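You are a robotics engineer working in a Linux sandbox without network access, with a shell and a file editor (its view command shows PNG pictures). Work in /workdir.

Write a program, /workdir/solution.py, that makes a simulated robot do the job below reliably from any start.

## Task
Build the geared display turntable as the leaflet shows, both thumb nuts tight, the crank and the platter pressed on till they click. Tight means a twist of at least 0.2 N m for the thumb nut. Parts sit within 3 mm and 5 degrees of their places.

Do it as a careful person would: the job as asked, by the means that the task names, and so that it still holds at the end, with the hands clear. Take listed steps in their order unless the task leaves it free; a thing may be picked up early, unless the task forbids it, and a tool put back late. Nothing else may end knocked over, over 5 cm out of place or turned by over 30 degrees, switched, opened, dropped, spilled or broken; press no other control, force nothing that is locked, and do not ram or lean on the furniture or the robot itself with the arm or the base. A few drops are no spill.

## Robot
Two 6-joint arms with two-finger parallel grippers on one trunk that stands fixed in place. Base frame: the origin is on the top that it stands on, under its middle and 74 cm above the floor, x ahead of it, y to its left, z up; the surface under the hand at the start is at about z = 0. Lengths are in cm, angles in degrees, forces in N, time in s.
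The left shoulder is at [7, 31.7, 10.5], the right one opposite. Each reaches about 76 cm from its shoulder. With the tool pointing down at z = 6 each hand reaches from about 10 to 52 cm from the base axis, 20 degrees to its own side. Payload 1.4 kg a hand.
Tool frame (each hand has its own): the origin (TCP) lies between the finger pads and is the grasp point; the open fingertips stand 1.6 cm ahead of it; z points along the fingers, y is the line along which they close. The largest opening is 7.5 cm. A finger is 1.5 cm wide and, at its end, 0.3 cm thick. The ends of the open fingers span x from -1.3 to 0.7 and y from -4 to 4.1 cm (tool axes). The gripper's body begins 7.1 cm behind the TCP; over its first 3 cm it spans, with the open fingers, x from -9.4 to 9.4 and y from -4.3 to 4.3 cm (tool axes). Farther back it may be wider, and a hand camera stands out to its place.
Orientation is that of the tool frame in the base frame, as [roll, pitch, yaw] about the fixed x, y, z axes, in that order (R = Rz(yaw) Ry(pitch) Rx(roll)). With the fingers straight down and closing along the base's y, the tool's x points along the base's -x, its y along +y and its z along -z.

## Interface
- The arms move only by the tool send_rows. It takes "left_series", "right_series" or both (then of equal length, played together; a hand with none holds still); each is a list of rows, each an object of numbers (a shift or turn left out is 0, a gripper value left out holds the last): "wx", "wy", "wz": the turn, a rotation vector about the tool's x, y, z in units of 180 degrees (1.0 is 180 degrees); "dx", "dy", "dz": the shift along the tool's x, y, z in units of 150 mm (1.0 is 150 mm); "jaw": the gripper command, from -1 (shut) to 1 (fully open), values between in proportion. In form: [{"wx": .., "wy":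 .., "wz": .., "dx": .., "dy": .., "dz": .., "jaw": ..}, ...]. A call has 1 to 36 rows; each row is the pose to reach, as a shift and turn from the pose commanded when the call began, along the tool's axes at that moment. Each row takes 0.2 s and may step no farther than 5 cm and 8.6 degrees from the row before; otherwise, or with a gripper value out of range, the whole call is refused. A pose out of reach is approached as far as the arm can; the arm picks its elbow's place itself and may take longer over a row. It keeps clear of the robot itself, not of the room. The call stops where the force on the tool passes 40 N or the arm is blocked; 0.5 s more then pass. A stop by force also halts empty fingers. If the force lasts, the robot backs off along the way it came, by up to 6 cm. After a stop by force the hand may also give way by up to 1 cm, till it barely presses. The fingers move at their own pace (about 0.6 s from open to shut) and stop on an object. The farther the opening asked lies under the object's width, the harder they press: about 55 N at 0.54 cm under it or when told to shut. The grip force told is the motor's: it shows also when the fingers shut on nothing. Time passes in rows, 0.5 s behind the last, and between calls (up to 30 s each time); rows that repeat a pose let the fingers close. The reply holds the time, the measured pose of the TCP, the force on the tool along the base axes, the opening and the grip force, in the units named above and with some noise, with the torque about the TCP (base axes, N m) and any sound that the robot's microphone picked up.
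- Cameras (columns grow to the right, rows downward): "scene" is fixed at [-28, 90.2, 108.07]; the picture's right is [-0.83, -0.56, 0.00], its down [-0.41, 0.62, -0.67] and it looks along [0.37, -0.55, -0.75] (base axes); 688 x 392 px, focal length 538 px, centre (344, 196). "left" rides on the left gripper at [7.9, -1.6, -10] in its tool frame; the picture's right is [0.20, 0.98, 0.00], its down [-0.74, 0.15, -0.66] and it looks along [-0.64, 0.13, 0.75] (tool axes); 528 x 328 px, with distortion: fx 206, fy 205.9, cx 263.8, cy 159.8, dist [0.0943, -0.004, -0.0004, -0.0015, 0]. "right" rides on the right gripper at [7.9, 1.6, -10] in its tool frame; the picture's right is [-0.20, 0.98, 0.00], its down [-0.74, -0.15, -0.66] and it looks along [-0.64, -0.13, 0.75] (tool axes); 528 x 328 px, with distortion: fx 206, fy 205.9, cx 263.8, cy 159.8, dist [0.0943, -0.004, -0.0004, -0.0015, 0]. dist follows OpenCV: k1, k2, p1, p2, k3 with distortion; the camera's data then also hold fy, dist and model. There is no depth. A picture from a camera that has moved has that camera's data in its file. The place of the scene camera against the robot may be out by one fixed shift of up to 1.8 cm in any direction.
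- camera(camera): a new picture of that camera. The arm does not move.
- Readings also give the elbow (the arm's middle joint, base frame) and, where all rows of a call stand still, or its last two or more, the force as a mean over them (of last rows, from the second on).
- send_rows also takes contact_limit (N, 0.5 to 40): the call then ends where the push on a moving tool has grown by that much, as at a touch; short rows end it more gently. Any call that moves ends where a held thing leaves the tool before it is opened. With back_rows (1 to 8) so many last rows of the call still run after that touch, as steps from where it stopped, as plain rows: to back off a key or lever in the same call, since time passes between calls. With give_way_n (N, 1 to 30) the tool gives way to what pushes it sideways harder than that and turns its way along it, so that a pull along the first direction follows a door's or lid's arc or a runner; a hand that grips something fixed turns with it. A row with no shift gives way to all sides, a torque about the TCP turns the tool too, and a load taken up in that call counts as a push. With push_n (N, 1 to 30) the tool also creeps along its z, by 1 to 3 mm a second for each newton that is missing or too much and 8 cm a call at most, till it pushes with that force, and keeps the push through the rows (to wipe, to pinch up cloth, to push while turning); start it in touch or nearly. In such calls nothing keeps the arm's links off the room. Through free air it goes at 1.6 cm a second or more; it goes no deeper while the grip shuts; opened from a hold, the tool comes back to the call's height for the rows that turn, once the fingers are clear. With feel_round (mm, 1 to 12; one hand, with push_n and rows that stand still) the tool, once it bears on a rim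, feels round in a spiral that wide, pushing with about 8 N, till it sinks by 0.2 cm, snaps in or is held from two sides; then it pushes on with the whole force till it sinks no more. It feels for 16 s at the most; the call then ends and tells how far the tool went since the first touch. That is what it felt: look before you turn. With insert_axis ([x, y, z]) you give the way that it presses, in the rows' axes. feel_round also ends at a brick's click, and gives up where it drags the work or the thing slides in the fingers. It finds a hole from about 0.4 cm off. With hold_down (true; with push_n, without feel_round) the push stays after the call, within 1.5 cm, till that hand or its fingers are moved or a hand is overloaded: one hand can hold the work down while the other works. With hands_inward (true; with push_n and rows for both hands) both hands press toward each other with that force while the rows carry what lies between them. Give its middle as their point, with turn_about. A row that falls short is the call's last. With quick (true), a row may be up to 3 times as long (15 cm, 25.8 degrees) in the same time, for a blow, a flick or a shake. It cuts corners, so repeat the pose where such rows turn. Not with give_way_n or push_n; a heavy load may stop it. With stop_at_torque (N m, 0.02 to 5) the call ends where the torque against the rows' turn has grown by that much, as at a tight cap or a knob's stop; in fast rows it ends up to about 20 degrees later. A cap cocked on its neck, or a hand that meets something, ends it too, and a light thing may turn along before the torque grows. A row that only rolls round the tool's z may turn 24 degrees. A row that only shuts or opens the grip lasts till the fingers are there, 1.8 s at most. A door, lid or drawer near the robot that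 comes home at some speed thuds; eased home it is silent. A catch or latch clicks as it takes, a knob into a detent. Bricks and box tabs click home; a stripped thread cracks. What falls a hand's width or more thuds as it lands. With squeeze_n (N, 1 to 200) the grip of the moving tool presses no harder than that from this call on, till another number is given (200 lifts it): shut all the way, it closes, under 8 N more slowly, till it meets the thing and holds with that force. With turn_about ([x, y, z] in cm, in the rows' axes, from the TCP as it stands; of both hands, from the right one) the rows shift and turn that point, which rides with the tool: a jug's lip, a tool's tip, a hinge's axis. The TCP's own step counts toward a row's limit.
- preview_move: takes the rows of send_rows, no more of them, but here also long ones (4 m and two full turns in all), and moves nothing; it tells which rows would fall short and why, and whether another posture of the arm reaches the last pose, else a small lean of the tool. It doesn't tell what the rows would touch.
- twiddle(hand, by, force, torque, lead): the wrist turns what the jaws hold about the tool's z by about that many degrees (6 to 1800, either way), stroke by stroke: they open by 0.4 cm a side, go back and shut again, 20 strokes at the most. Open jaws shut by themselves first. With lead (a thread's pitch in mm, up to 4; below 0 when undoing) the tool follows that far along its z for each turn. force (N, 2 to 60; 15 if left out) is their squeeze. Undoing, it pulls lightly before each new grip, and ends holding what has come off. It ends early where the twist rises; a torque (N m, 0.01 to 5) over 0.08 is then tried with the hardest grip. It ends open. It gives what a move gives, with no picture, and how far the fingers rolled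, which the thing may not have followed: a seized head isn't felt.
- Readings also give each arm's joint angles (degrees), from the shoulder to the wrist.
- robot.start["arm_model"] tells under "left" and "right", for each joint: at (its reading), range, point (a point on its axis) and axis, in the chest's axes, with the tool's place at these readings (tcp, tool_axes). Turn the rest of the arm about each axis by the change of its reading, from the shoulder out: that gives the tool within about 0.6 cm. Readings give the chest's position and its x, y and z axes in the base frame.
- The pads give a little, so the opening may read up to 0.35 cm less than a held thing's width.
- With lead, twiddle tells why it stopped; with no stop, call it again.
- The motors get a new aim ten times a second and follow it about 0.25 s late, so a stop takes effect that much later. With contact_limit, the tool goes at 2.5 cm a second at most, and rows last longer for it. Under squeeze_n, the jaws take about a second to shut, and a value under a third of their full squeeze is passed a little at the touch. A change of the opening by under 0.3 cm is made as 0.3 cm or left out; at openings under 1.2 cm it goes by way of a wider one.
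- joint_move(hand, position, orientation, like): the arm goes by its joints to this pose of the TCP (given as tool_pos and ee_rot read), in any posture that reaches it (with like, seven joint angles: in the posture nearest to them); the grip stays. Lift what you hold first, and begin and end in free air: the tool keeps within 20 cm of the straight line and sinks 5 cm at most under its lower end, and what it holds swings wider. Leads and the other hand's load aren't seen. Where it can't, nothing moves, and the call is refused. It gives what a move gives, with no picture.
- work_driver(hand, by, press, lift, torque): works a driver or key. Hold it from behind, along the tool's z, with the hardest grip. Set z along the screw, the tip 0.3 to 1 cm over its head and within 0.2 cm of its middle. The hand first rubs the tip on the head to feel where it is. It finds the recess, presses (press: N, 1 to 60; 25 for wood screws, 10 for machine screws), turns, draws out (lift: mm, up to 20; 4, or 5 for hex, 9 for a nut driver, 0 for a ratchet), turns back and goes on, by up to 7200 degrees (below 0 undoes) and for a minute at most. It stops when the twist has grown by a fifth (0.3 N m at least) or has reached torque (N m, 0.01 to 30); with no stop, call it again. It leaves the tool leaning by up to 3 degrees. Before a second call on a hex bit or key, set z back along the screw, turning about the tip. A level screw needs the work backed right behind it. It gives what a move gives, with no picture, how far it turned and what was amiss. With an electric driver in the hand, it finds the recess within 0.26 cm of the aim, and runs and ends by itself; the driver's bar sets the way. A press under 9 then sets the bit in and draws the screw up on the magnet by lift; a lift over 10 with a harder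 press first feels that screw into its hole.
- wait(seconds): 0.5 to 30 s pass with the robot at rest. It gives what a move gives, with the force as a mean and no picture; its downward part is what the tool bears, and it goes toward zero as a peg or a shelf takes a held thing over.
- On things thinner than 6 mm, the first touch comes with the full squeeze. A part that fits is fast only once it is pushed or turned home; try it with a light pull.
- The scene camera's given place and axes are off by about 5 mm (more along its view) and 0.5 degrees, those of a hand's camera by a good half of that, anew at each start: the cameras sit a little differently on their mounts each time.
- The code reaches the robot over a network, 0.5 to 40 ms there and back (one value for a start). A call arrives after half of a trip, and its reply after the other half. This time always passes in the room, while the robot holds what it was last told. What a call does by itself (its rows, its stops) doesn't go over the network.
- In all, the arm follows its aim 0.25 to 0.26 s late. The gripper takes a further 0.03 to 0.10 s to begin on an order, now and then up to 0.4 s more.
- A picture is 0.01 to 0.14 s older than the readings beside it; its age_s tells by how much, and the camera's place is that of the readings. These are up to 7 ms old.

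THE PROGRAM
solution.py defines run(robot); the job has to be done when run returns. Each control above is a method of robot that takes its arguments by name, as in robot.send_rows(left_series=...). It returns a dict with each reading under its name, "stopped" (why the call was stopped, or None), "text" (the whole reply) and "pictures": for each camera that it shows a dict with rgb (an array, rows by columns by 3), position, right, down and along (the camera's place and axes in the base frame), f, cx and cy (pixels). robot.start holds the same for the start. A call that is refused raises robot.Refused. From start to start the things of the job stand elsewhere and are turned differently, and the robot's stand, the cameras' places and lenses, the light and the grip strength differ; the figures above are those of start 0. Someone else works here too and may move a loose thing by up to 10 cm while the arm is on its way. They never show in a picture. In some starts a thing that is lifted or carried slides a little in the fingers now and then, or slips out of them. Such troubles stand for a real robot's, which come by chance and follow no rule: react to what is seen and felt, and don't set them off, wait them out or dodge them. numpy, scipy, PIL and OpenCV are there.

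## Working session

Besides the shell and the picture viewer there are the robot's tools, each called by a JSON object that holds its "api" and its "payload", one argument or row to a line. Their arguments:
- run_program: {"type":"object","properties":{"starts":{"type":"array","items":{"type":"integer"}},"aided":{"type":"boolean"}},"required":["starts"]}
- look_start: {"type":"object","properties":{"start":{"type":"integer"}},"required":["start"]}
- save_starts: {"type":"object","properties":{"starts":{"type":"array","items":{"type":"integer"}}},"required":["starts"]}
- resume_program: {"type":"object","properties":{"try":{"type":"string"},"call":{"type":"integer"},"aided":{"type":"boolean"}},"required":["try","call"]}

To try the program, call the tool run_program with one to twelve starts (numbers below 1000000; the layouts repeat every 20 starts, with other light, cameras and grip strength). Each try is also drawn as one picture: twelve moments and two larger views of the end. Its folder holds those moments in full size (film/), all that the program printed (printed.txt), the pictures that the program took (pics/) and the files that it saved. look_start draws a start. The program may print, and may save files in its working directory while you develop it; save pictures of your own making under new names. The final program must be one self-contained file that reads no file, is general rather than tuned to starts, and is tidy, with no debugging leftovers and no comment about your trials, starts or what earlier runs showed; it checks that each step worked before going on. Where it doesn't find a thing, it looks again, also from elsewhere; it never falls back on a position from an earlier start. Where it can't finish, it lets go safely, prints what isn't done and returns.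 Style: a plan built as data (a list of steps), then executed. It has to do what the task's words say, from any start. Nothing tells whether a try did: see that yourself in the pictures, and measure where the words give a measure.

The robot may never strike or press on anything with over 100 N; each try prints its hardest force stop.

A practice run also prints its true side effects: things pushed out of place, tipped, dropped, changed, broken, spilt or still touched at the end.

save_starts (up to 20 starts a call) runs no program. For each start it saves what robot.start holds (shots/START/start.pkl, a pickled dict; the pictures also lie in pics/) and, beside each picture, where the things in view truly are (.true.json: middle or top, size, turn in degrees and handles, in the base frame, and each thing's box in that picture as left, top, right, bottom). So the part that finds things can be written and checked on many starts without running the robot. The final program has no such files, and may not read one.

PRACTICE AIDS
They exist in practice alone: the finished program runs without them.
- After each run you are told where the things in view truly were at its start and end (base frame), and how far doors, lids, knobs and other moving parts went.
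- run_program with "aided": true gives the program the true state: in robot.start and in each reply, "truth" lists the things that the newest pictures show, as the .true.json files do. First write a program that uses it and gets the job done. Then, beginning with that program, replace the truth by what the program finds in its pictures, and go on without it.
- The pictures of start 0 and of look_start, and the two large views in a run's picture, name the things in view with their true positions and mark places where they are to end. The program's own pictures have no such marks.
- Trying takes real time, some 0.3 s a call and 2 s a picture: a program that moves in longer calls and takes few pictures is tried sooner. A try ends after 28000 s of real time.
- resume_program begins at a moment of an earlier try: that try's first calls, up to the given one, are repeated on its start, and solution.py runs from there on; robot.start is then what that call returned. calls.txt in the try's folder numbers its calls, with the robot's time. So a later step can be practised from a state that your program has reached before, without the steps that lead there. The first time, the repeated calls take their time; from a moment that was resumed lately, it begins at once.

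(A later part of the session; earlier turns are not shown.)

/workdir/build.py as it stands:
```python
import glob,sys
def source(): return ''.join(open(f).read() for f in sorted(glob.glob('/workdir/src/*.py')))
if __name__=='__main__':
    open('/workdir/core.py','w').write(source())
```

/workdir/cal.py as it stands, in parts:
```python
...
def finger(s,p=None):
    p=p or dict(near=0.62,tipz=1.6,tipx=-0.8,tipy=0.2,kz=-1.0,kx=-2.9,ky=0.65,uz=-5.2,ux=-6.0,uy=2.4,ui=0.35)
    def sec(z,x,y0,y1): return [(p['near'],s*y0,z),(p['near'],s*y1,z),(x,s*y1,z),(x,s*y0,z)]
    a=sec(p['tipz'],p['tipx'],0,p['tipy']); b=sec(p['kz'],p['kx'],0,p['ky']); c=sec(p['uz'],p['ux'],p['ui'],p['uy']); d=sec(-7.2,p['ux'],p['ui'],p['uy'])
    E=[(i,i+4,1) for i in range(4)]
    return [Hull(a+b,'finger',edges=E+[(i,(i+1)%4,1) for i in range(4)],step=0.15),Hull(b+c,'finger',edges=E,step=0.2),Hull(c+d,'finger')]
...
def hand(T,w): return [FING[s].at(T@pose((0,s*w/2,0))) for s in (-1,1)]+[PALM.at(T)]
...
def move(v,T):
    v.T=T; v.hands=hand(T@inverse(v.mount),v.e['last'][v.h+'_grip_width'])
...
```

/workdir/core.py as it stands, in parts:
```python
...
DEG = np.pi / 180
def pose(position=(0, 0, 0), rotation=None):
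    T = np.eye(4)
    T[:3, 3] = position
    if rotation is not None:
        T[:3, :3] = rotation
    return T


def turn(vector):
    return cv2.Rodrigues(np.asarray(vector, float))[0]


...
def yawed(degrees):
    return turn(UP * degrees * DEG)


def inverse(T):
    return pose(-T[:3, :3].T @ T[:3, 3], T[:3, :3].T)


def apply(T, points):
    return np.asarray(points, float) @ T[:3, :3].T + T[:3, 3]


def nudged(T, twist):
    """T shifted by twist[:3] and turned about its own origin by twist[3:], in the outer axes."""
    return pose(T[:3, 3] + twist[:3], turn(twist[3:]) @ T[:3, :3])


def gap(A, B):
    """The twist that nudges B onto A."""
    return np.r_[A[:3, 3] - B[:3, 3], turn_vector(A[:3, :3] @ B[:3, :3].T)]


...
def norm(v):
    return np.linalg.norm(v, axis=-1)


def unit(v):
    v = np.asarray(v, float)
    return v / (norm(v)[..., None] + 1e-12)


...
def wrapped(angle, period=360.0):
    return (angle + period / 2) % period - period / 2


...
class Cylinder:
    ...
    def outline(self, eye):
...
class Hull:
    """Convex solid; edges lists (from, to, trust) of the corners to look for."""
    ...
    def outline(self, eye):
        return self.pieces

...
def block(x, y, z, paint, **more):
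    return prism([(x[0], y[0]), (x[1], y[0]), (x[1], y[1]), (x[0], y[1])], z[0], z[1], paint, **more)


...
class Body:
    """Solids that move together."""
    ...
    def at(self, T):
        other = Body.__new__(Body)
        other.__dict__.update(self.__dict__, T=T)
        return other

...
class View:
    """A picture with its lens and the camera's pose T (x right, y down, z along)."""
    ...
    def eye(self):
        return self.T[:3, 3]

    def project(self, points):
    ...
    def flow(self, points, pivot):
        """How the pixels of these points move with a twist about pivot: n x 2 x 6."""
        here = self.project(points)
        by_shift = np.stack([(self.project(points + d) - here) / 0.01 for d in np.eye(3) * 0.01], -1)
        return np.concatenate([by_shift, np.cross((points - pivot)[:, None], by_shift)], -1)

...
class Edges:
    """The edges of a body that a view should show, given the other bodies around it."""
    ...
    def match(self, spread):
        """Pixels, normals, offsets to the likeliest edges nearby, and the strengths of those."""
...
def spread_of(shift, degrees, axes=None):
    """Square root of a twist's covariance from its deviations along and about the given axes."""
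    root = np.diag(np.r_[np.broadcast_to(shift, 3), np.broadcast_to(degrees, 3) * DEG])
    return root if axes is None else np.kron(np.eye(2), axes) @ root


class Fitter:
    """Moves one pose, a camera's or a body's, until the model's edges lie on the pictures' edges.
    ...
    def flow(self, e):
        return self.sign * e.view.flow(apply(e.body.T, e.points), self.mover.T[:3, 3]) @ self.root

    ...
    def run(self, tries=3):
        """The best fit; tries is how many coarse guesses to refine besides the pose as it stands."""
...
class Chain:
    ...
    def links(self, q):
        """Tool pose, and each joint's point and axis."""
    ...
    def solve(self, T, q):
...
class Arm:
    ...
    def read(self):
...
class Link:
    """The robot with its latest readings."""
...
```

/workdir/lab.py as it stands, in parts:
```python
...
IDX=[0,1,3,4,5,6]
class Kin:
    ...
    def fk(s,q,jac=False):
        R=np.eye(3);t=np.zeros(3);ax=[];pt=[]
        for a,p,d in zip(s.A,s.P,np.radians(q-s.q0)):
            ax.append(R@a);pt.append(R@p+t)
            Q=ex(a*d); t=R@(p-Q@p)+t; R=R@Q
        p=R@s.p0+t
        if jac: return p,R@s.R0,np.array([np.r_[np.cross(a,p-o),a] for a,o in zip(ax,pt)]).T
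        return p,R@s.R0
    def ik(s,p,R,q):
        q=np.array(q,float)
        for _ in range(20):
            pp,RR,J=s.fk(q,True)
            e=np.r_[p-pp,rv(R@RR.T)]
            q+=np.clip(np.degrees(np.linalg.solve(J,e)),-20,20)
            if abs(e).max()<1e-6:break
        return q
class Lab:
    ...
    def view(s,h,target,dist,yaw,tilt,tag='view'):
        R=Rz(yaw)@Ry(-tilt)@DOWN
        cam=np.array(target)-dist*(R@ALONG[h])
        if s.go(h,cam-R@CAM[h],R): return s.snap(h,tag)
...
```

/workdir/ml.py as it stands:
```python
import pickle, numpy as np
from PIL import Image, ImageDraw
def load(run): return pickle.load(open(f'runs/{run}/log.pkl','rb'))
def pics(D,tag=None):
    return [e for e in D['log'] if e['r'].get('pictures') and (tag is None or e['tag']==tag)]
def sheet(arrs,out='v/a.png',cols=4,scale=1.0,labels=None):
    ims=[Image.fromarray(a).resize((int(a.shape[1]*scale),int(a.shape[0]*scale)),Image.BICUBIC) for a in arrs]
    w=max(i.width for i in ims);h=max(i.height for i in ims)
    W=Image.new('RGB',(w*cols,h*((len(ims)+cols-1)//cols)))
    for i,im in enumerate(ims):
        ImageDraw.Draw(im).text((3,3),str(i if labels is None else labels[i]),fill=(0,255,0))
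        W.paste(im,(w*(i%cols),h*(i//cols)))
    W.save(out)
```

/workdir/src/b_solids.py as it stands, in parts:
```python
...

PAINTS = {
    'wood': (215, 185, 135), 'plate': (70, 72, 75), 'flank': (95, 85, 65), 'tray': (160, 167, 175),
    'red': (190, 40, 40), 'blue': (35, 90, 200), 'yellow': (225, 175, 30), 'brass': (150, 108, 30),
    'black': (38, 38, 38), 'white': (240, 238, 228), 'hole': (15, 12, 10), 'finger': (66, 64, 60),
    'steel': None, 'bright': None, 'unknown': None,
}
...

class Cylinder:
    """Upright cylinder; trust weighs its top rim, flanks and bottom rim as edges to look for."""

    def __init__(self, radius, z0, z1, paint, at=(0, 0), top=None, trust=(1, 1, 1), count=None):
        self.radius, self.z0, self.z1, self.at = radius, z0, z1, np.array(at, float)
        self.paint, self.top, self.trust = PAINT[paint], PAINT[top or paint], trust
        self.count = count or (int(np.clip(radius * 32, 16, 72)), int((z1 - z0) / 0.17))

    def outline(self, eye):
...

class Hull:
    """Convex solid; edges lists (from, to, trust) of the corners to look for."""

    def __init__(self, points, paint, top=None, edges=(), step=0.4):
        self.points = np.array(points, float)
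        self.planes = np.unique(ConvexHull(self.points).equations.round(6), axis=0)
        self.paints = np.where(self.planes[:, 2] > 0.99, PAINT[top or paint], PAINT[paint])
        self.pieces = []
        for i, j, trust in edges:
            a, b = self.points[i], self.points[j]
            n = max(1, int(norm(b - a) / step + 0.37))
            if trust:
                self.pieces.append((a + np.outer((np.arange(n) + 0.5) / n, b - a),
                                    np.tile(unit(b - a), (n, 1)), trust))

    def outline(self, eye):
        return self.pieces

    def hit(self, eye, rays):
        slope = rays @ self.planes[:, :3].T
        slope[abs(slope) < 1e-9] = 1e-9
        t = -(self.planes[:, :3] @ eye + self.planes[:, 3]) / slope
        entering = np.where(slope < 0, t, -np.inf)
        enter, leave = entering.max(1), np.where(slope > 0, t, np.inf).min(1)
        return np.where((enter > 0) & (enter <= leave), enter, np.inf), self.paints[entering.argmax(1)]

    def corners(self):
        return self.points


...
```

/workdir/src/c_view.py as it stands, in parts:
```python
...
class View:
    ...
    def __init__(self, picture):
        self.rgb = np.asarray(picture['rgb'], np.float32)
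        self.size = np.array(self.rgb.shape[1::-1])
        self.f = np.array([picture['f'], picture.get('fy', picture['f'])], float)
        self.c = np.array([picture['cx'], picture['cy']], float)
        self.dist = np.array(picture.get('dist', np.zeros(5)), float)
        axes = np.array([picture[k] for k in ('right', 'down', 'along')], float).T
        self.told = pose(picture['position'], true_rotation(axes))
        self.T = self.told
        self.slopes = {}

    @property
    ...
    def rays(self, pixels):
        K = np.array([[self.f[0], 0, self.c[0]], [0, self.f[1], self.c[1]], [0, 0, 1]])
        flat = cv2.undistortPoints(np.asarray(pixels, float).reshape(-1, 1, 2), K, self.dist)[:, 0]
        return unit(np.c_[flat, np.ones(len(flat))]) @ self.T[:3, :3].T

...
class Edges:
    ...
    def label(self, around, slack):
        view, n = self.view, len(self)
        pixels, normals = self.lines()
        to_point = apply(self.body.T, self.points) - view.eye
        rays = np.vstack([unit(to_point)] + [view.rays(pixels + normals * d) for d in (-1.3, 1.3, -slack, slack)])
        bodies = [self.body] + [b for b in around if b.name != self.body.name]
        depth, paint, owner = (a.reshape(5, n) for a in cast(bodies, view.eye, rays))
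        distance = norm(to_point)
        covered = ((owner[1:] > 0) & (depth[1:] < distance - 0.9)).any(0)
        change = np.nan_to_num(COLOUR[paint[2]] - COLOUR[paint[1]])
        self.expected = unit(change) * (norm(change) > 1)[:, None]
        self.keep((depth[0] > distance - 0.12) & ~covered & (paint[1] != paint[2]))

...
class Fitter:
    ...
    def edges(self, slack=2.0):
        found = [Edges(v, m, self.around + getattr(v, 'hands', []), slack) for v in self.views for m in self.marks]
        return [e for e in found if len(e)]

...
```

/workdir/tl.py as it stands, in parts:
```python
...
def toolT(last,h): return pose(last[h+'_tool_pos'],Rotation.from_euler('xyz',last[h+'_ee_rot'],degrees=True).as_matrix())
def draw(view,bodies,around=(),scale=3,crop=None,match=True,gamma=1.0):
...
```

View /workdir/v/a.png

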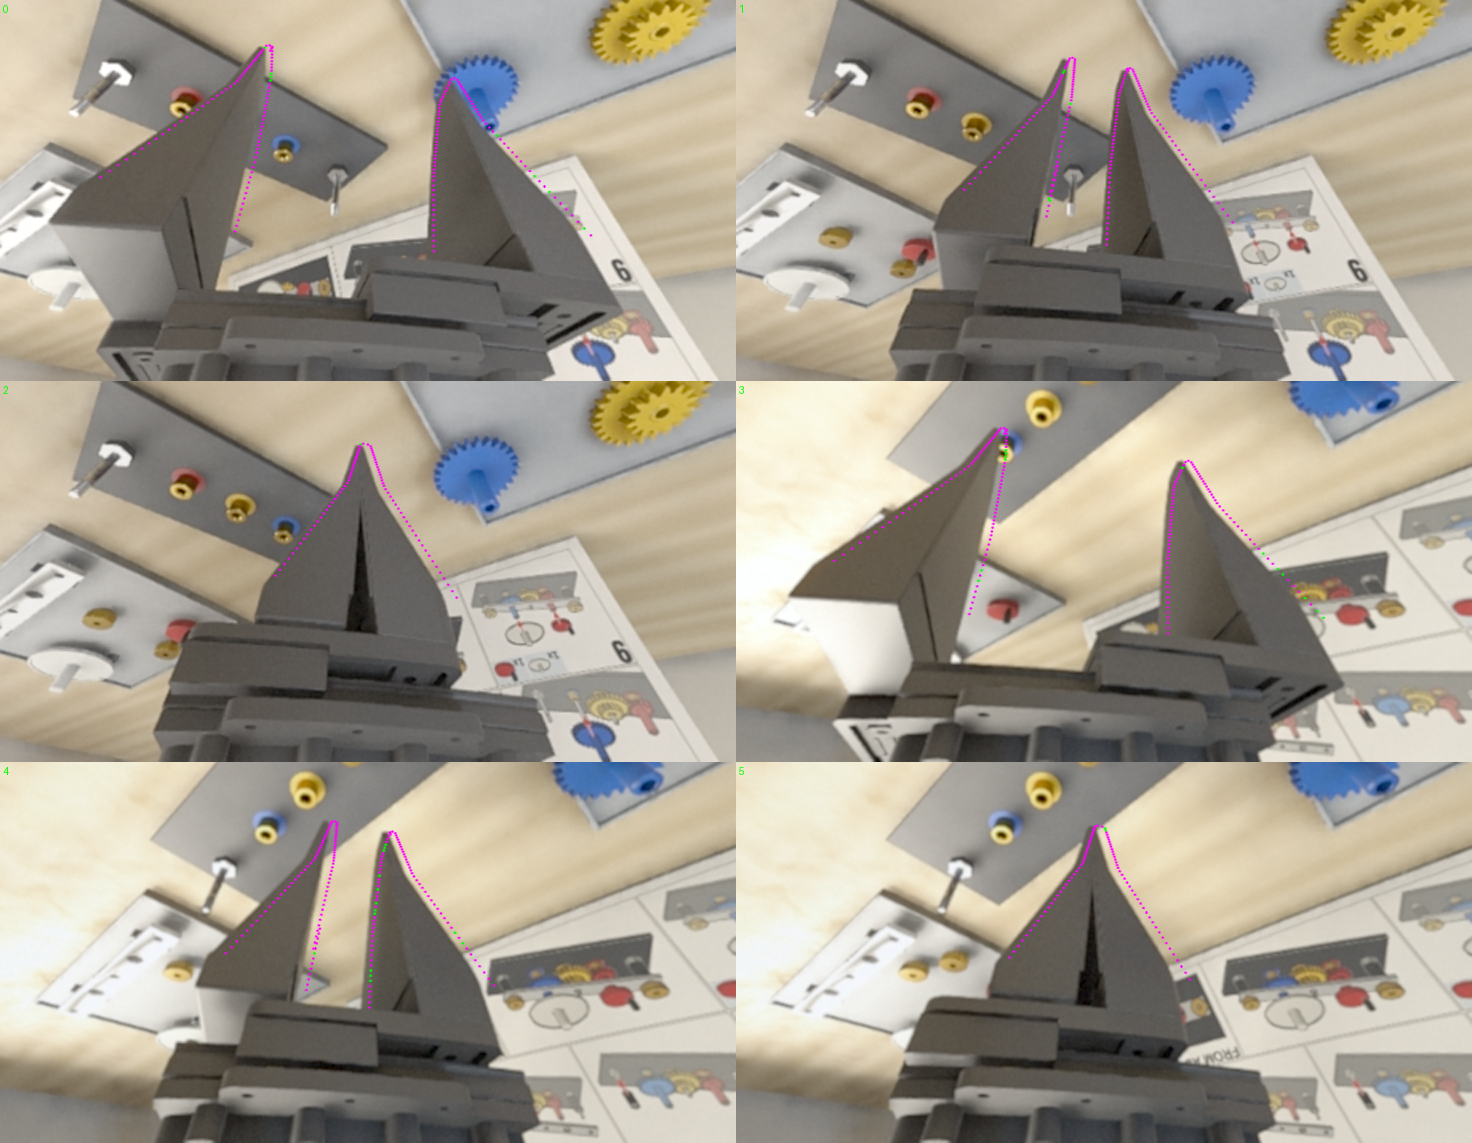

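View /workdir/v/b.png

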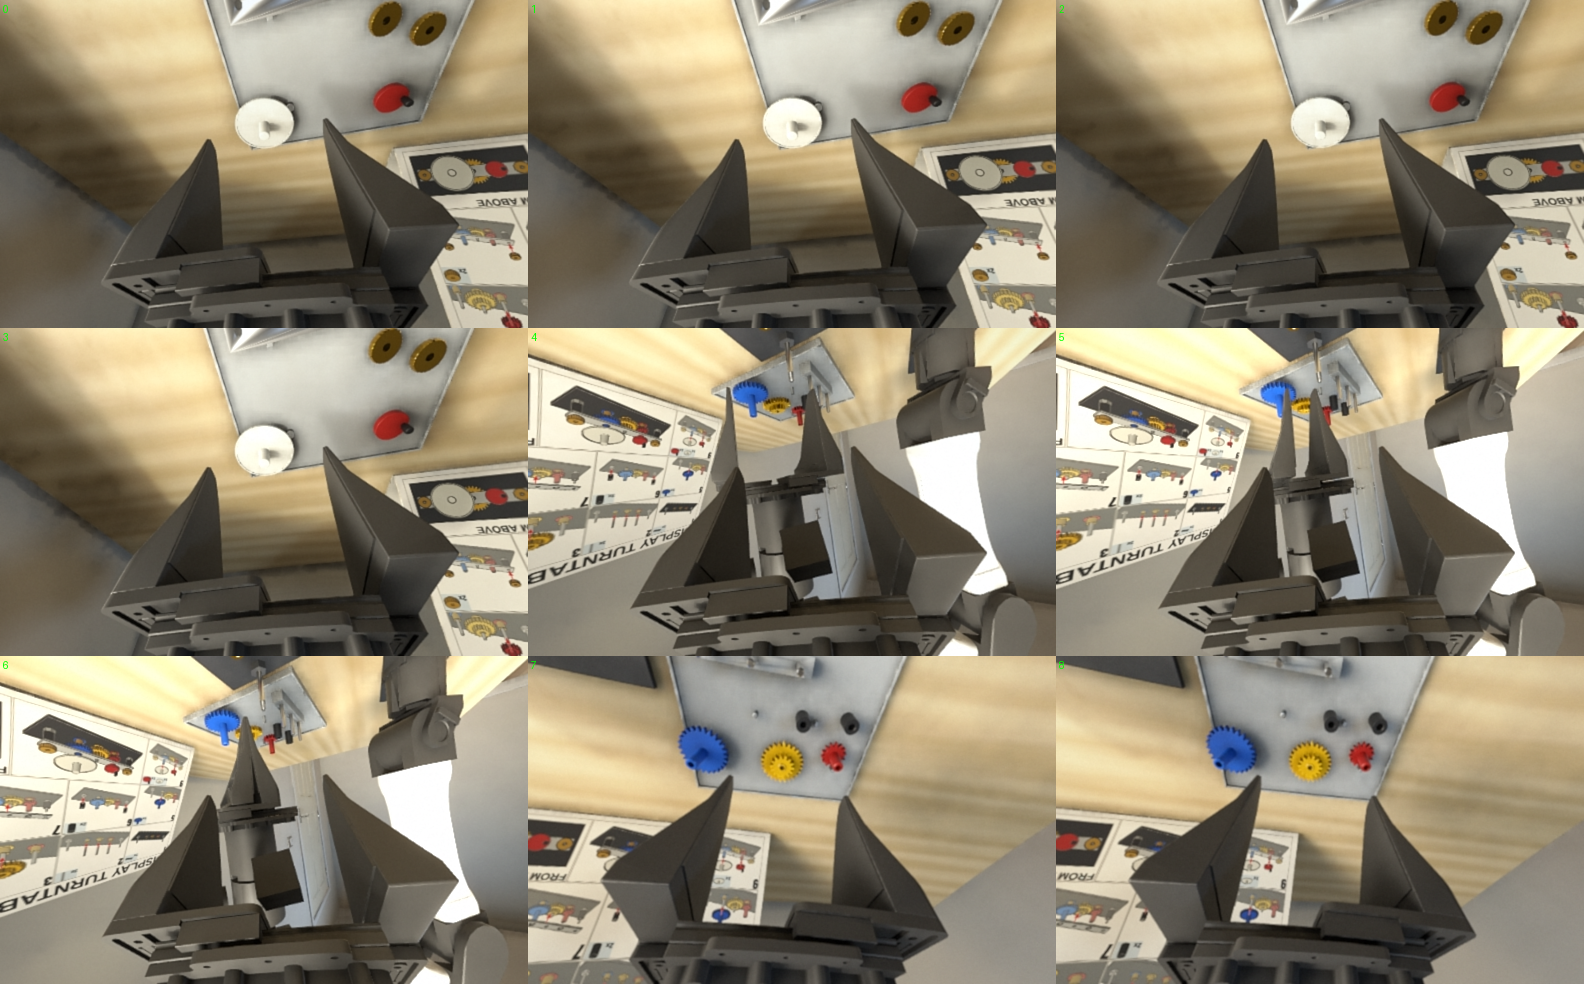

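```bash
cd /workdir; cat > ba.py <<'E'
from tl import *
class Holder:
    def __init__(s,T,root=None): s.T=T; s.root=root; s.mean=T.copy()
def bundle(items,p,free,spreads=(2,1.5,1,0.8,0.6,0.6),prior=0.2,quiet=False,tie=None):
    """items: (view, make(p)->solids, holder, around(), name). views/holders with .root move."""
    p=dict(p); p0=dict(p); mov=[]
    for v,mk,h,_,_ in items:
        for o in (v,h):
            if getattr(o,'root',None) is not None and not any(o is m for m in mov): mov.append(o)
    idx={id(o):len(free)+6*i for i,o in enumerate(mov)}; n=len(free)+6*len(mov)
    for sp in spreads:
        H=np.zeros((n,n)); g=np.zeros(n); cache={}; res=[]; sup={}
        for v,mk,h,around,name in items:
            if id(mk) not in cache:
                b0=Body(name,mk(p)); o0=b0.outline(np.array([7,3,20.]))[0]; var=[]
                for i,k in enumerate(free):
                    b=Body(name,mk({**p,k:p[k]+0.002})); o=b.outline(np.array([7,3,20.]))[0]
                    if len(o)!=len(o0):
                        b=Body(name,mk({**p,k:p[k]-0.002})); var.append((i,b,-0.002))
                    elif abs(o-o0).max()>1e-9: var.append((i,b,0.002))
                cache[id(mk)]=(b0,var)
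            b0,var=cache[id(mk)]; b=b0.at(h.T)
            e=Edges(v,b,around(p)+(v.hands() if callable(getattr(v,'hands',None)) else []),max(2,sp))
            if not len(e): continue
            px,nn,off,st=e.match(sp); cols=[];J=[]
            for i,s,d in var:
                q=s.at(h.T).outline(v.eye)[0]
                cols.append(i); J.append(((v.project(apply(h.T,q[e.index]))-px)*nn).sum(1)/d)
            for o,sg in ((v,-1),(h,1)):
                if id(o) in idx:
                    cols+=list(range(idx[id(o)],idx[id(o)]+6)); J+=list(np.einsum('ni,nij->jn',nn,sg*v.flow(apply(h.T,e.points),o.T[:3,3])@o.root))
            J=np.array(J).T; w=st*e.trust/(1+(off/sp)**2)**2
            H[np.ix_(cols,cols)]+=J.T@(J*w[:,None]); g[cols]+=J.T@(w*off); res.append(off[st>0.4])
            sup.setdefault(name,np.zeros(2)); sup[name]+=((e.trust*np.minimum(1,1.6*st)*np.exp(-.5*(off/.9)**2)).sum(),e.trust.sum())
        for i,k in enumerate(free): H[i,i]+=1/prior**2; g[i]-=(p[k]-p0[k])/prior**2
        for o in mov:
            i=idx[id(o)]; H[i:i+6,i:i+6]+=np.eye(6); g[i:i+6]-=np.linalg.solve(o.root,gap(o.T,o.mean))
        d=np.linalg.solve(H,g)
        for i,k in enumerate(free): p[k]=float(p[k]+d[i])
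        for o in mov: i=idx[id(o)]; o.T=nudged(o.T,o.root@d[i:i+6])
    sd=np.sqrt(np.diag(np.linalg.inv(H)))
    if not quiet:
        print('median |off|',np.median(abs(np.concatenate(res))).round(3),{k:round(float(s[0]/s[1]),2) for k,s in sup.items()})
        print(' '.join(f'{k}={p[k]:.3f}({sd[i]:.2f})' for i,k in enumerate(free)))
    return p
def show(view,bodies,around=(),**kw):
    h=getattr(view,'hands',[]); view.hands=h() if callable(h) else h
    im=draw(view,bodies,around,**kw); view.hands=h; return im
E
cat > t7.py <<'E'
from ba import *
P=dict(tipz=1.6,n0=0.62,f0=-0.8,o0=0.2, z1=0.4,n1=0.62,f1=-1.8,o1=0.4, z2=-1.0,n2=0.62,f2=-2.9,o2=0.65, z3=-3,n3=0.62,f3=-4.3,o3=1.45,z4=-4.6,n4=0.62,f4=-5.6,o4=2.1,i0=0,i1=0,i2=0,i3=0,i4=0)
def pair(w):
    def mk(p):
        S=[]
        for s in (-1,1):
            sec=[[(p[f'n{k}'],s*(w/2+p[f'i{k}']),z),(p[f'n{k}'],s*(w/2+p[f'o{k}']),z),(p[f'f{k}'],s*(w/2+p[f'o{k}']),z),(p[f'f{k}'],s*(w/2+p[f'i{k}']),z)] for k,z in enumerate([p['tipz'],p['z1'],p['z2'],p['z3'],p['z4']])]
            for k in range(4):
                E=[(i,i+4,1) for i in range(4)]+([(i,(i+1)%4,1) for i in range(4)] if k==0 else [])
                S.append(Hull(sec[k]+sec[k+1],'finger',edges=E,step=0.15))
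            S.append(block((-6,0.62),sorted((s*w/2,s*(w/2+2.4))),(-7,p['z4']),'finger',trust=(0,0)))
        return S
    return mk
PALM=Body('palm',[block((-9.4,0.8),(-6,6),(-11,-6.3),'finger',trust=(0,0))])
items=[];M={};HS={}
def add(pic,last,h,key):
    v=View(pic); v.T=inverse(toolT(last,h))@v.told; w=round(last[h+'_grip_width'],1)
    if key not in HS: HS[key]=Holder(np.eye(4),spread_of(0.3,0.5)); HS[key].v=[]
    if w not in M: M[w]=pair(w)
    HS[key].v.append((v,w))
    items.append((v,M[w],HS[key],lambda p:[PALM],'f'))
for s in range(20):
    st=pickle.load(open(f'shots/{s}/start.pkl','rb'))
    for h in ('left','right'): add(st['pictures'][h],st,h,(s,h))
for s in (1,3):
    D=load(f'005_start{s}')
    for e in pics(D,'fing_own')+pics(D,'tray')[::3]: add(e['r']['pictures'][e['h']],e['last'],e['h'],(s,e['h']))
for k,h in HS.items():
    v,w=h.v[0]; b=Body('f',M[w](P)); f=Fitter([v],[PALM],h.root,body=b).run(3); h.T=f.T
free=[k for k in P if k not in ('tipz','z4','i0','i1','z1','z3')]
P=bundle(items,P,free,spreads=(4,3,2,1.5,1,1,0.8,0.6,0.6),prior=0.3)
for k,h in HS.items():
    v,w=h.v[0]; b=Body('f',M[w](P)); f=Fitter([v],[PALM],h.root,body=b).run(3); h.T=f.T
P=bundle(items,P,free,spreads=(1.5,1,0.8,0.6,0.6),prior=0.3)
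for side in ('left','right'):
    G=np.array([gap(h.T,np.eye(4))/[1,1,1,DEG,DEG,DEG] for k,h in HS.items() if k[1]==side]); print(side,G.mean(0),G.std(0))
out=[]
for k in ((1,'left'),(3,'right')):
    for v,w in HS[k].v[1:4]: out.append(show(v,[Body('f',M[w](P),HS[k].T)],[PALM],scale=2.6,crop=(120,105,420,235),gamma=0.7))
sheet(out,cols=2); pickle.dump(P,open('v/finger.pkl','wb'))
E
time python t7.py
```

```text
median |off| 0.125 {'f': 0.88}
n0=0.648(0.04) f0=-0.427(0.05) o0=0.275(0.01) n1=0.677(0.05) f1=-1.544(0.05) o1=0.469(0.01) z2=-1.120(0.04) n2=0.688(0.05) f2=-2.889(0.06) o2=0.732(0.01) n3=0.708(0.05) f3=-4.579(0.06) o3=1.492(0.02) n4=0.719(0.05) f4=-5.625(0.16) o4=2.149(0.03) i2=0.079(0.01) i3=0.193(0.01) i4=0.202(0.02)
median |off| 0.125 {'f': 0.88}
n0=0.663(0.04) f0=-0.412(0.05) o0=0.274(0.01) n1=0.696(0.05) f1=-1.532(0.05) o1=0.465(0.01) z2=-1.129(0.04) n2=0.708(0.05) f2=-2.881(0.06) o2=0.729(0.01) n3=0.729(0.05) f3=-4.571(0.06) o3=1.485(0.02) n4=0.741(0.05) f4=-5.606(0.16) o4=2.140(0.03) i2=0.079(0.01) i3=0.194(0.01) i4=0.195(0.02)
left [ 0.01 -0.11  0.01  0.02  0.03  0.03] [0.29 0.2  0.19 0.11 0.19 0.12]
right [-0.   -0.04  0.01  0.17 -0.03  0.07] [0.25 0.18 0.2  0.18 0.22 0.14]
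real	0m42.134s
user	0m33.347s
sys	0m8.588s
```

View /workdir/v/a.png

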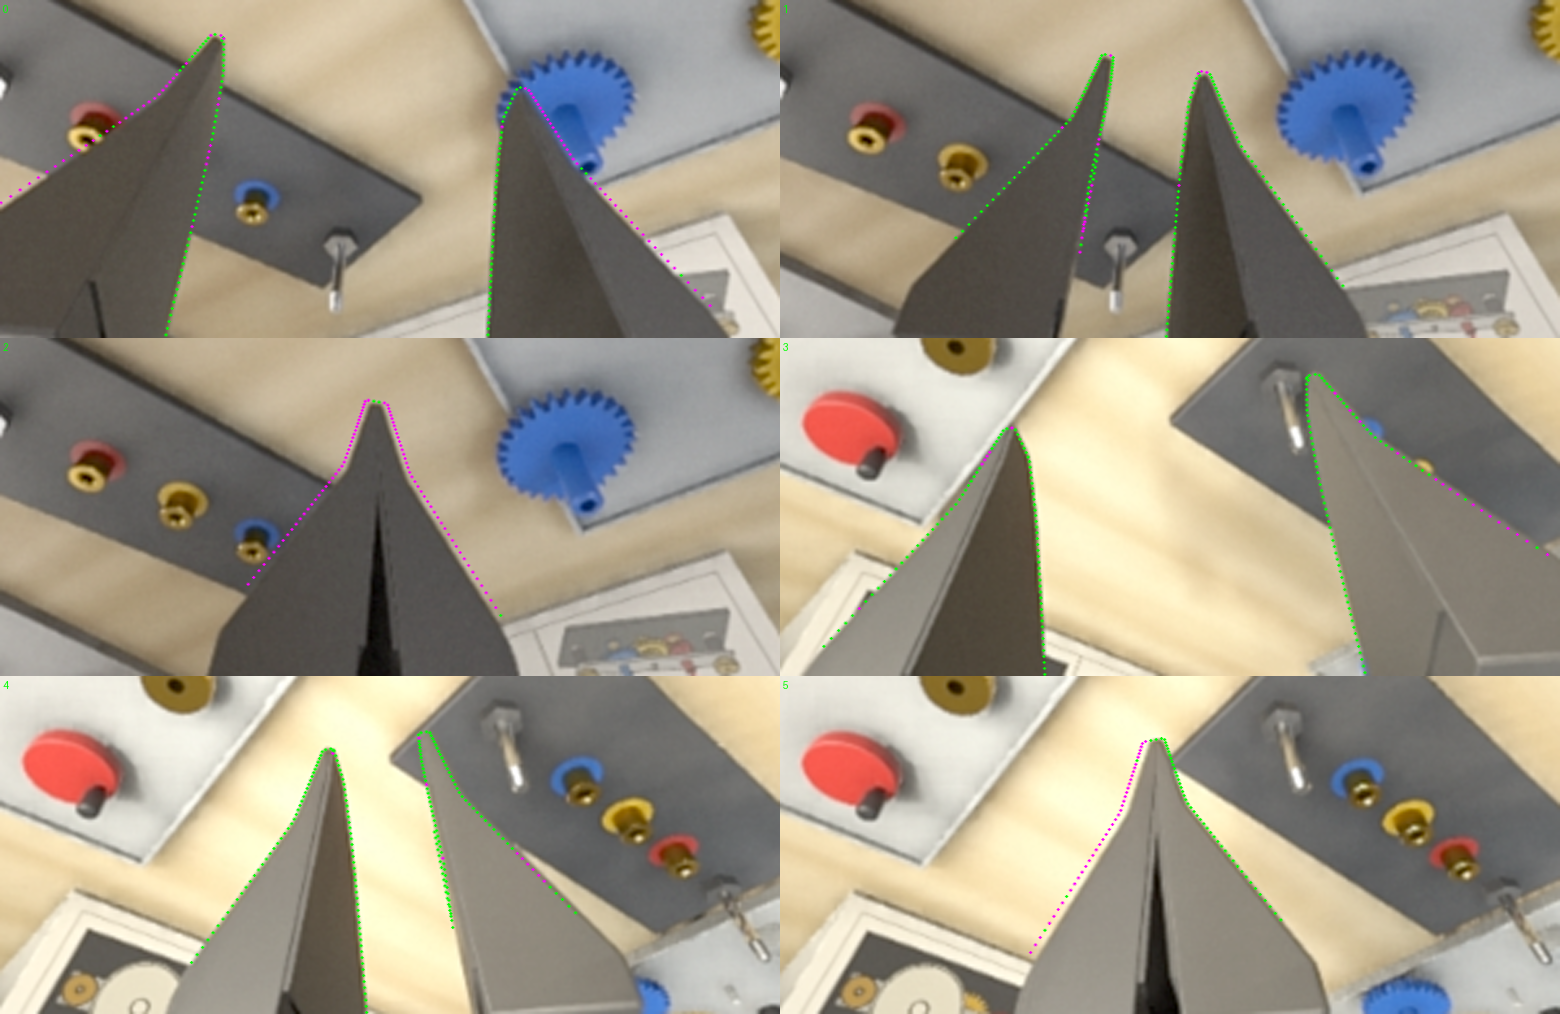

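```bash
cd /workdir; python t4.py 2>&1 | cut -c1-230; python - <<'E'
import pickle,numpy as np
np.set_printoptions(precision=2,suppress=True,linewidth=200)
st=pickle.load(open('/workdir/shots/1/start.pkl','rb'))
from core import *
L=type('R',(),{'start':st})
A=Link(L).arms['right']; T,p,a=A.chain.links(A.q); print(T[:3,3]); print(np.c_[p,a]); print(A.chain.range.T, A.q)
E
```

```text
005_start1 left 0 rms [0.13 0.1  0.08 0.23 0.15 0.22] off [-1.16  0.33  1.2   0.47 -0.32  2.39] mount [ 0.06 -0.12 -0.14 -0.15  0.47  0.23]
005_start1 left 1 rms [0.13 0.1  0.07 0.23 0.15 0.22] off [-1.16 -0.14  0.21  0.63 -0.32  2.38] mount [ 0.07 -0.17 -0.09 -0.16  0.46  0.22]
       [-0.    0.39  0.93  0.21  0.25  0.  ] [0. 0. 0. 0. 0. 0.] [0. 0. 0. 0. 0. 0.]
005_start1 left 2 rms [0.13 0.1  0.07 0.22 0.15 0.22] off [-1.16 -0.1   0.12  0.65 -0.32  2.39] mount [ 0.07 -0.17 -0.09 -0.17  0.46  0.22]
       [-0.    0.4   0.98  0.38 -0.01  0.  ] [-0.   -0.04  0.05 -0.04  0.15  0.13] [0. 0. 0. 0. 0. 0.]
005_start1 left 3 rms [0.09 0.07 0.08 0.24 0.15 0.16] off [-1.29 -0.09  0.39  0.63 -0.32  2.22] mount [ 0.06 -0.15 -0.09 -0.14  0.32  0.18]
       [-0.    0.36  0.62 -0.02  0.01  0.  ] [ 0.   -0.04  0.17 -0.01  0.2   0.12] [-0.2  -0.07 -0.01 -0.08  0.03  0.17]
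005_start1 right 0 rms [0.09 0.07 0.07 0.2  0.18 0.23] off [-0.41  0.15  0.73 -0.39 -0.86  0.07] mount [-0.01 -0.19 -0.41 -0.4   0.13  0.11]
005_start1 right 1 rms [0.1  0.06 0.07 0.2  0.18 0.23] off [-0.41 -0.36  0.14 -0.29 -0.86  0.06] mount [-0.01 -0.23 -0.38 -0.4   0.13  0.11]
       [ 0.    0.47  0.58 -0.06  0.12 -0.01] [0. 0. 0. 0. 0. 0.] [0. 0. 0. 0. 0. 0.]
005_start1 right 2 rms [0.09 0.06 0.06 0.2  0.18 0.23] off [-0.42 -0.24  0.11 -0.26 -0.86  0.05] mount [-0.01 -0.24 -0.38 -0.4   0.14  0.12]
       [ 0.    0.45  0.52 -0.78 -0.   -0.01] [-0.   -0.11  0.05  0.15  0.05 -0.18] [0. 0. 0. 0. 0. 0.]
005_start1 right 3 rms [0.07 0.05 0.05 0.18 0.11 0.16] off [-0.33 -0.23  0.21 -0.39 -0.83 -0.04] mount [-0.04 -0.19 -0.4  -0.35  0.11  0.1 ]
       [-0.    0.44  0.42 -0.55 -0.01 -0.  ] [-0.   -0.1   0.09  0.09 -0.24 -0.  ] [-0.14  0.05  0.14  0.1  -0.2  -0.17]
005_start3 left 0 rms [0.12 0.11 0.13 0.23 0.31 0.32] off [ 1.22  0.44  0.31 -0.74  1.67 -4.31] mount [ 0.29 -0.14 -0.3  -0.3  -0.02 -0.04]
005_start3 left 1 rms [0.12 0.09 0.11 0.18 0.36 0.31] off [ 1.24  0.18 -1.69 -0.49  1.67 -4.22] mount [ 0.3  -0.21 -0.23 -0.31 -0.02 -0.04]
       [ 0.    0.31  2.01 -0.07  0.03  0.  ] [0. 0. 0. 0. 0. 0.] [0. 0. 0. 0. 0. 0.]
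005_start3 left 2 rms [0.12 0.09 0.11 0.18 0.36 0.31] off [ 1.24  0.12 -1.25 -0.48  1.67 -4.22] mount [ 0.3  -0.21 -0.23 -0.32 -0.02 -0.04]
       [ 0.    0.32  2.11 -0.03  0.    0.  ] [ 0.    0.05 -0.53 -0.02  0.02  0.13] [0. 0. 0. 0. 0. 0.]
005_start3 left 3 rms [0.11 0.09 0.1  0.21 0.36 0.27] off [ 1.23  0.23 -1.04 -0.63  1.66 -4.23] mount [ 0.29 -0.14 -0.26 -0.32 -0.02 -0.04]
       [-0.    0.18  1.91 -0.18  0.01  0.01] [-0.    0.1  -0.45 -0.03  0.14  0.15] [-0.15  0.06  0.07  0.    0.    0.03]
005_start3 right 0 rms [0.17 0.07 0.13 0.27 0.34 0.4 ] off [ 1.19 -0.15  1.54 -2.57  0.62 -0.5 ] mount [-0.23  0.04 -0.19 -0.34  0.16  0.2 ]
005_start3 right 1 rms [0.18 0.07 0.11 0.26 0.32 0.4 ] off [ 1.19 -0.8   2.2  -2.55  0.63 -0.59] mount [-0.23 -0.01 -0.16 -0.34  0.18  0.22]
       [ 0.    0.43 -0.7   1.52  0.25 -0.01] [0. 0. 0. 0. 0. 0.] [0. 0. 0. 0. 0. 0.]
005_start3 right 2 rms [0.17 0.07 0.11 0.27 0.32 0.4 ] off [ 1.19 -0.54  1.59 -2.54  0.62 -0.59] mount [-0.23 -0.01 -0.15 -0.35  0.18  0.22]
       [-0.    0.4  -0.76  1.34  0.   -0.01] [-0.   -0.24  0.66  0.04  0.16 -0.23] [0. 0. 0. 0. 0. 0.]
005_start3 right 3 rms [0.12 0.07 0.13 0.2  0.25 0.36] off [ 1.26 -0.62  1.59 -2.65  0.54 -0.74] mount [-0.23 -0.01 -0.22 -0.3   0.08  0.11]
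       [-0.    0.54 -0.73  0.69 -0.   -0.  ] [-0.   -0.27  0.66  0.04 -0.01 -0.06] [-0.14 -0.17 -0.19 -0.22 -0.08 -0.25]
[ 39.82 -29.35  12.45]
[[  6.   -30.02   6.42   0.     0.     1.  ]
 [  8.   -29.99  10.51  -0.01   1.     0.  ]
 [ 19.32 -29.87  34.36  -0.01   1.    -0.  ]
 [ 44.46 -29.58  36.42  -0.01   1.     0.  ]
 [ 48.34 -29.54  28.99  -1.    -0.01   0.01]
 [ 44.35 -29.54  25.49  -0.01   0.01  -1.  ]]
[[-148.  -88.    2.  -88.    2. -118.]
 [ 173.  118.  175.   88.  178.  118.]] [ 0.66 25.4  73.67 81.49 89.28  0.93]
```

```bash
cd /workdir; python - <<'E'
import re
s=open('src/b_solids.py').read()
a=s.index("PAINTS = {"); b=s.index("class Cylinder")
s=s[:a]+'''PAINTS = {  # usual colour, and by how much the light may change it
    'wood': (215, 185, 135, 0), 'plate': (70, 72, 75, 0), 'flank': (95, 85, 65, 0), 'tray': (160, 167, 175, 0),
    'red': (200, 42, 42, 0), 'dark red': (140, 28, 28, 0), 'blue': (40, 95, 205, 0), 'dark blue': (25, 62, 145, 0),
    'yellow': (228, 178, 32, 0), 'dark yellow': (150, 112, 12, 0), 'brass': (150, 108, 30, 0),
    'black': (40, 40, 40, 0), 'soot': (62, 62, 62, 30), 'white': (240, 238, 228, 0), 'dark white': (200, 198, 190, 0),
    'hole': (12, 10, 8, 0), 'finger': (66, 64, 60, 0), 'rim': (120, 124, 130, 90),
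    'steel': (150, 150, 150, 170), 'bright': (215, 215, 218, 150), 'unknown': (128, 128, 128, 500),
}
PAINT = {name: k for k, name in enumerate(PAINTS)}
COLOUR, DOUBT = np.hsplit(np.array(list(PAINTS.values()), float), [3])


'''+s[b:]
s=s.replace('''class Hull:''','''class Wheel(Cylinder):
    """Toothed wheel with a tooth on its x; widths are those of a tooth at its tip and root."""

    def __init__(self, teeth, radius, root, widths, z0, z1, paint, top, trust=(1, 0.5)):
        super().__init__(radius, z0, z1, paint, top=top)
        self.pitch, self.radii = 2 * np.pi / teeth, (radius, root)
        self.halves = (widths[0] / 2 / radius, widths[1] / 2 / root)
        middles = np.arange(teeth) * self.pitch
        self.pieces = []
        for z, weight in zip((z1, z0), trust):
            for side in (-1, 1):
                tip, foot = (np.c_[r * np.cos(middles + side * a), r * np.sin(middles + side * a), np.full(teeth, z)]
                             for r, a in zip(self.radii, self.halves))
                self.pieces += [(tip + (foot - tip) * share, unit(foot - tip), weight) for share in (0.25, 0.55)]

    def outline(self, eye):
        return self.pieces

    def hit(self, eye, rays):
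        enter, _ = super().hit(eye, rays)
        depth, paint = np.full(len(rays), np.inf), np.full(len(rays), self.paint)
        near = np.flatnonzero(np.isfinite(enter))
        t = enter[near, None] + np.linspace(1e-4, 1.3, 16)
        p = eye + rays[near, None] * t[..., None]
        angle = abs(wrapped(np.arctan2(p[..., 1], p[..., 0]), self.pitch))
        inside = (norm(p[..., :2]) < np.interp(angle, self.halves, self.radii)) & (p[..., 2] >= self.z0)
        first, rows = inside.argmax(1), np.arange(len(near))
        depth[near] = np.where(inside.any(1), t[rows, first], np.inf)
        paint[near[p[rows, first, 2] > self.z1 - 1e-3]] = self.top
        return depth, paint


class Hull:''')
open('src/b_solids.py','w').write(s)
s=open('src/c_view.py').read()
s=s.replace('''        change = np.nan_to_num(COLOUR[paint[2]] - COLOUR[paint[1]])
        self.expected = unit(change) * (norm(change) > 1)[:, None]
''','''        change = COLOUR[paint[2]] - COLOUR[paint[1]]
        self.expected = unit(change) * (norm(change)[:, None] > DOUBT[paint[1]] + DOUBT[paint[2]])
''')
s=s.replace('''        self.T = self.told
''','''        self.T = self.told
        self.hands = []
''').replace("self.around + getattr(v, 'hands', [])","self.around + v.hands")
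open('src/c_view.py','w').write(s)
E
python build.py
cat > kit0.py <<'E'
from ba import *
KP=dict(rs=1.55,qs=1.15,rb=2.75,qb=2.35,wt=0.08,wr=0.42,wtb=0.1,wrb=0.42,
 s0=0.0,s1=0.8,sr=0.6,sh=3.8,bore=0.33, d0=0,d1=0.8,d2=1.7,dh=1.8,dr=0.55, t0=0.9,t1=1.7,th=5.0,tr=0.6,thub=0.6,
 pr=0.8,ph=2.5,pb=0.35, nr=1.3,n0=0.4,nh=1.4,nb=0.3,nc=0.7, cr=1.8,c0=0.8,c1=1.3,cx=1.2,ck=0.4,ch=2.8,chub=0.9,
 lr=4.0,l0=1.1,l1=1.6,lp=0.7,lh=3.6,lhub=0.9, bl=10,bw=1.3,bt=0.5,h1=-8.8,h2=-4.5,h3=-0.5,h4=3.5,h5=8.8,r1=0.38,r2=0.7,r3=0.38,
 ar=0.3,ah=4.3, GL=11,GW=9.5,PL=12,PW=10.5,rimh=0.8,rimw=0.3,fl=0.5,k0=-2.5,k1=8.5,k2=-7.2,k3=-5.2,kh=1.9)
def small(p,n,z0,z1,c): return Wheel(n,p['rs'],p['qs'],(p['wt'],p['wr']),z0,z1,'dark '+c,c)
def big(p,n,z0,z1,c): return Wheel(n,p['rb'],p['qb'],(p['wtb'],p['wrb']),z0,z1,'dark '+c,c)
def C(r,z0,z1,paint,n=(28,8),**k): return Cylinder(r,z0,z1,paint,count=n,**k)
def B(r,z,at=(0,0),t=1): return Cylinder(r,z,z+.004,'hole',at,trust=(t,0,0),count=(16,0))
NS,NB=14,26
def tray(p,L,W):
    w,h=p['rimw'],p['rimh']; S=[block((-L,L),(-W,W),(0,p['fl']),'rim',top='tray',trust=(0,0),step=1)]
    S.append(block((-L,L),(-W,W),(0,0.01),'rim',trust=(0,1),step=0.7))
    for x,y in (((-L,L),(-W,-W+w)),((-L,L),(W-w,W)),((-L,-L+w),(-W,W)),((L-w,L),(-W,W))): S.append(block(x,y,(0,h),'rim',top='tray',trust=(1,0),step=0.7))
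    return S
MAKE={
'small gear':lambda p:[small(p,NS,p['s0'],p['s1'],'red'),C(p['sr'],p['s1'],p['sh'],'dark red',top='red',n=(20,16),trust=(1,1,0.3)),B(p['bore'],p['sh'])],
'double gear':lambda p:[big(p,NB,p['d0'],p['d1'],'yellow'),small(p,NS,p['d1'],p['d2'],'yellow'),C(p['dr'],p['d2'],p['dh'],'yellow',trust=(0,0,0)),B(p['bore'],p['dh'])],
'tall gear':lambda p:[C(p['thub'],0,p['t0'],'dark blue',trust=(0,0,0)),big(p,NB,p['t0'],p['t1'],'blue'),C(p['tr'],p['t1'],p['th'],'dark blue',top='blue',n=(20,16),trust=(1,1,0.3)),B(p['bore'],p['th'])],
'spacer':lambda p:[C(p['pr'],0,p['ph'],'black',top='soot',n=(28,14)),B(p['pb'],p['ph'])],
'thumb nut':lambda p:[C(p['nc'],0,p['n0'],'brass'),C(p['nr'],p['n0'],p['nh'],'brass',n=(40,5)),B(p['nb'],p['nh'])],
'hand crank':lambda p:[C(p['chub'],0,p['c0'],'dark red'),C(p['cr'],p['c0'],p['c1'],'dark red',top='red',n=(48,2)),C(p['ck'],p['c1'],p['ch'],'black',at=(p['cx'],0),n=(16,8))],
'platter':lambda p:[C(p['lhub'],0,p['l0'],'dark white'),C(p['lr'],p['l0'],p['l1'],'dark white',top='white',n=(72,2)),C(p['lp'],p['l1'],p['lh'],'dark white',top='white',n=(20,10))],
'bridge':lambda p:[block((-p['bl'],p['bl']),(-p['bw'],p['bw']),(0,p['bt']),'steel',top='bright',trust=(1,0.4),step=0.41)]+[B(p[r],p['bt'],(p[h],0)) for h,r in zip(('h1','h2','h3','h4','h5'),('r1','r2','r3','r2','r1'))],
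'axle':lambda p:[C(p['ar'],0,p['ah'],'steel',top='bright',n=(16,24))],
'gear tray':lambda p:tray(p,p['GL'],p['GW'])+[block((p['k0'],p['k1']),(p['k2'],p['k3']),(p['fl'],p['kh']),'rim',top='bright',trust=(1,0.5),step=0.47)],
'platter tray':lambda p:tray(p,p['PL'],p['PW'])}
E
cat > t8.py <<'E'
from kit0 import *
from cal import hand
from scipy.optimize import least_squares
from lab import Kin,IDX
allv=pickle.load(open('v/base_views4.pkl','rb'))
out={}
for run,(V,Bs) in allv.items():
    D=load(run); W=[]
    for h in ('left','right'):
        k=Kin(D['start'],h); U=[v for v in V if v.h==h]; M=U[0].mount
        def qq(e): T=toolT(e['last'],h); return k.ik(T[:3,3],T[:3,:3],np.array(e['last'][h+'_joint angles'])[IDX])
        def cam(x,q): return pose(*k.fk(q+x[:6]))@M@pose(x[6:9],turn(x[9:12]*DEG))
        Q=[qq(v.e) for v in U]
        x=least_squares(lambda x:np.r_[np.concatenate([gap(v.T,cam(x,q))/([.1]*3+[.005]*3) for v,q in zip(U,Q)]),x[:6]/3,x[6:]/.3],np.zeros(12),loss='soft_l1').x
        for e in pics(D,'tray'):
            if e['h']!=h: continue
            v=View(e['r']['pictures'][h]); v.T=cam(x,qq(e)); v.mean=v.T.copy(); v.root=spread_of(0.3,0.6); v.h=h
            v.fixed=hand(v.T@inverse(M@pose(x[6:9],turn(x[9:12]*DEG))),7.5); W.append(v)
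    H=[]
    for t in D['start']['truth']:
        if t['name'] not in MAKE: continue
        z=t['foot_top_z'][0] if not t['tilt'] else 0.5
        hh=Holder(pose((*t['centre'][:2],z),yawed(t['yaw'])),spread_of((.05,.05,.01),(.05,.05,0.5 if 'tray' in t['name'] or t['name']=='bridge' else 4)) if not t['tilt'] else spread_of((.3,.3,.05),5)); hh.name=t['name']; H.append(hh)
        print(t['name'],t['centre'],t['yaw'],t['tilt'])
    for v in W:
        bodies=[Body(f'{h.name}{i}',MAKE[h.name](KP),h.T) for i,h in enumerate(H) if (v.h=='left')==(h.T[1,3]>5)]
        v.hands=v.fixed
        f=Fitter([v],bodies,v.root,marks=bodies).run(2); print(round(f.share,2),gap(v.T,v.mean)/[1,1,1,DEG,DEG,DEG])
        v.bodies=bodies
    out[run]=(W,H)
for W,H in out.values():
    for v in W: v.slopes={}
pickle.dump(out,open('v/tray_views.pkl','wb'))
W=out['005_start1'][0]
sheet([show(v,v.bodies,scale=2.3,crop=(90,0,440,180)) for v in (W[4],W[7],W[5],W[9],W[13],W[15])],cols=2)
E
time python t8.py | cut -c1-100 | awk 'NR<=46'
```

```text
axle [23.2, 24.8, 3.0] -93.0 0
small gear [33.7, 30.5, 2.4] -93.0 0
double gear [33.4, 23.8, 1.4] -93.0 0
tall gear [31.6, 13.8, 3.0] -34.0 1
spacer [28.1, 27.4, 1.8] -93.0 0
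spacer [24.1, 27.6, 1.8] -56.0 0
bridge [21.6, -28.8, 1.7] -88.0 0
thumb nut [35.5, -26.1, 1.2] 97.0 0
thumb nut [27.2, -25.3, 1.2] -88.0 0
hand crank [33.9, -21.3, 1.9] -88.0 0
platter [30.8, -36.2, 2.3] -33.0 0
platter tray [28.7, -28.5, 0.7] -88.0 0
gear tray [29.4, 23.5, 1.0] -93.0 0
0.6 [ 0.13 -0.05  0.78 -0.41 -0.52 -0.55]
0.51 [ 0.17 -0.12  0.25  0.03 -0.64 -0.9 ]
0.6 [ 0.21 -0.31  0.49 -0.09 -0.12 -1.06]
0.59 [ 0.5   0.03  0.65 -0.67  0.08 -0.48]
0.56 [ 0.44  0.03  0.56 -0.74 -0.2  -0.29]
0.66 [ 0.25 -0.27  0.54  0.36 -0.2  -0.97]
0.58 [ 0.3   0.02  0.34  0.07 -0.15 -0.92]
0.6 [ 0.7  -0.26  0.49 -0.2  -0.32 -0.67]
0.67 [ 0.06  0.13  0.37  0.07 -0.34 -0.7 ]
0.64 [ 0.04 -0.01  0.39  0.2  -0.29 -0.41]
0.66 [-0.14  0.12  0.35  0.06 -0.66 -0.52]
0.65 [ 0.05  0.06  0.37  0.27 -0.58 -0.28]
0.61 [ 0.04  0.03  0.31  0.05 -0.56 -0.17]
0.56 [ 0.14  0.12  0.19  0.71 -0.34 -0.82]
0.56 [ 0.19  0.36  0.56 -0.57 -0.53 -0.25]
0.56 [ 0.13 -0.13  0.47  1.04 -0.69 -0.49]
axle [22.3, 30.5, 3.0] -90.0 0
axle [22.3, 26.5, 3.0] -90.0 0
axle [22.3, 22.5, 3.0] -90.0 0
small gear [30.6, 36.4, 2.4] -76.0 0
double gear [32.5, 30.0, 1.4] -90.0 0
tall gear [31.8, 20.6, 3.1] -112.0 6
spacer [26.5, 36.9, 1.8] 71.0 0
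spacer [26.9, 31.7, 1.8] -158.0 0
bridge [22.3, -22.5, 1.7] -90.0 0
thumb nut [28.1, -14.0, 1.2] -90.0 0
thumb nut [26.3, -18.1, 1.2] -90.0 0
hand crank [35.0, -15.5, 1.9] -90.0 0
platter [35.4, -31.5, 2.3] 52.0 0
gear tray [28.5, 29.5, 1.0] -90.0 0
platter tray [29.5, -22.5, 0.7] -90.0 0
0.53 [-0.13 -0.18  0.34 -0.32  0.22  0.24]
0.51 [-0.24 -0.05  0.23 -0.51 -0.34  0.35]
real	0m41.591s
user	0m24.399s
sys	0m17.056s
```

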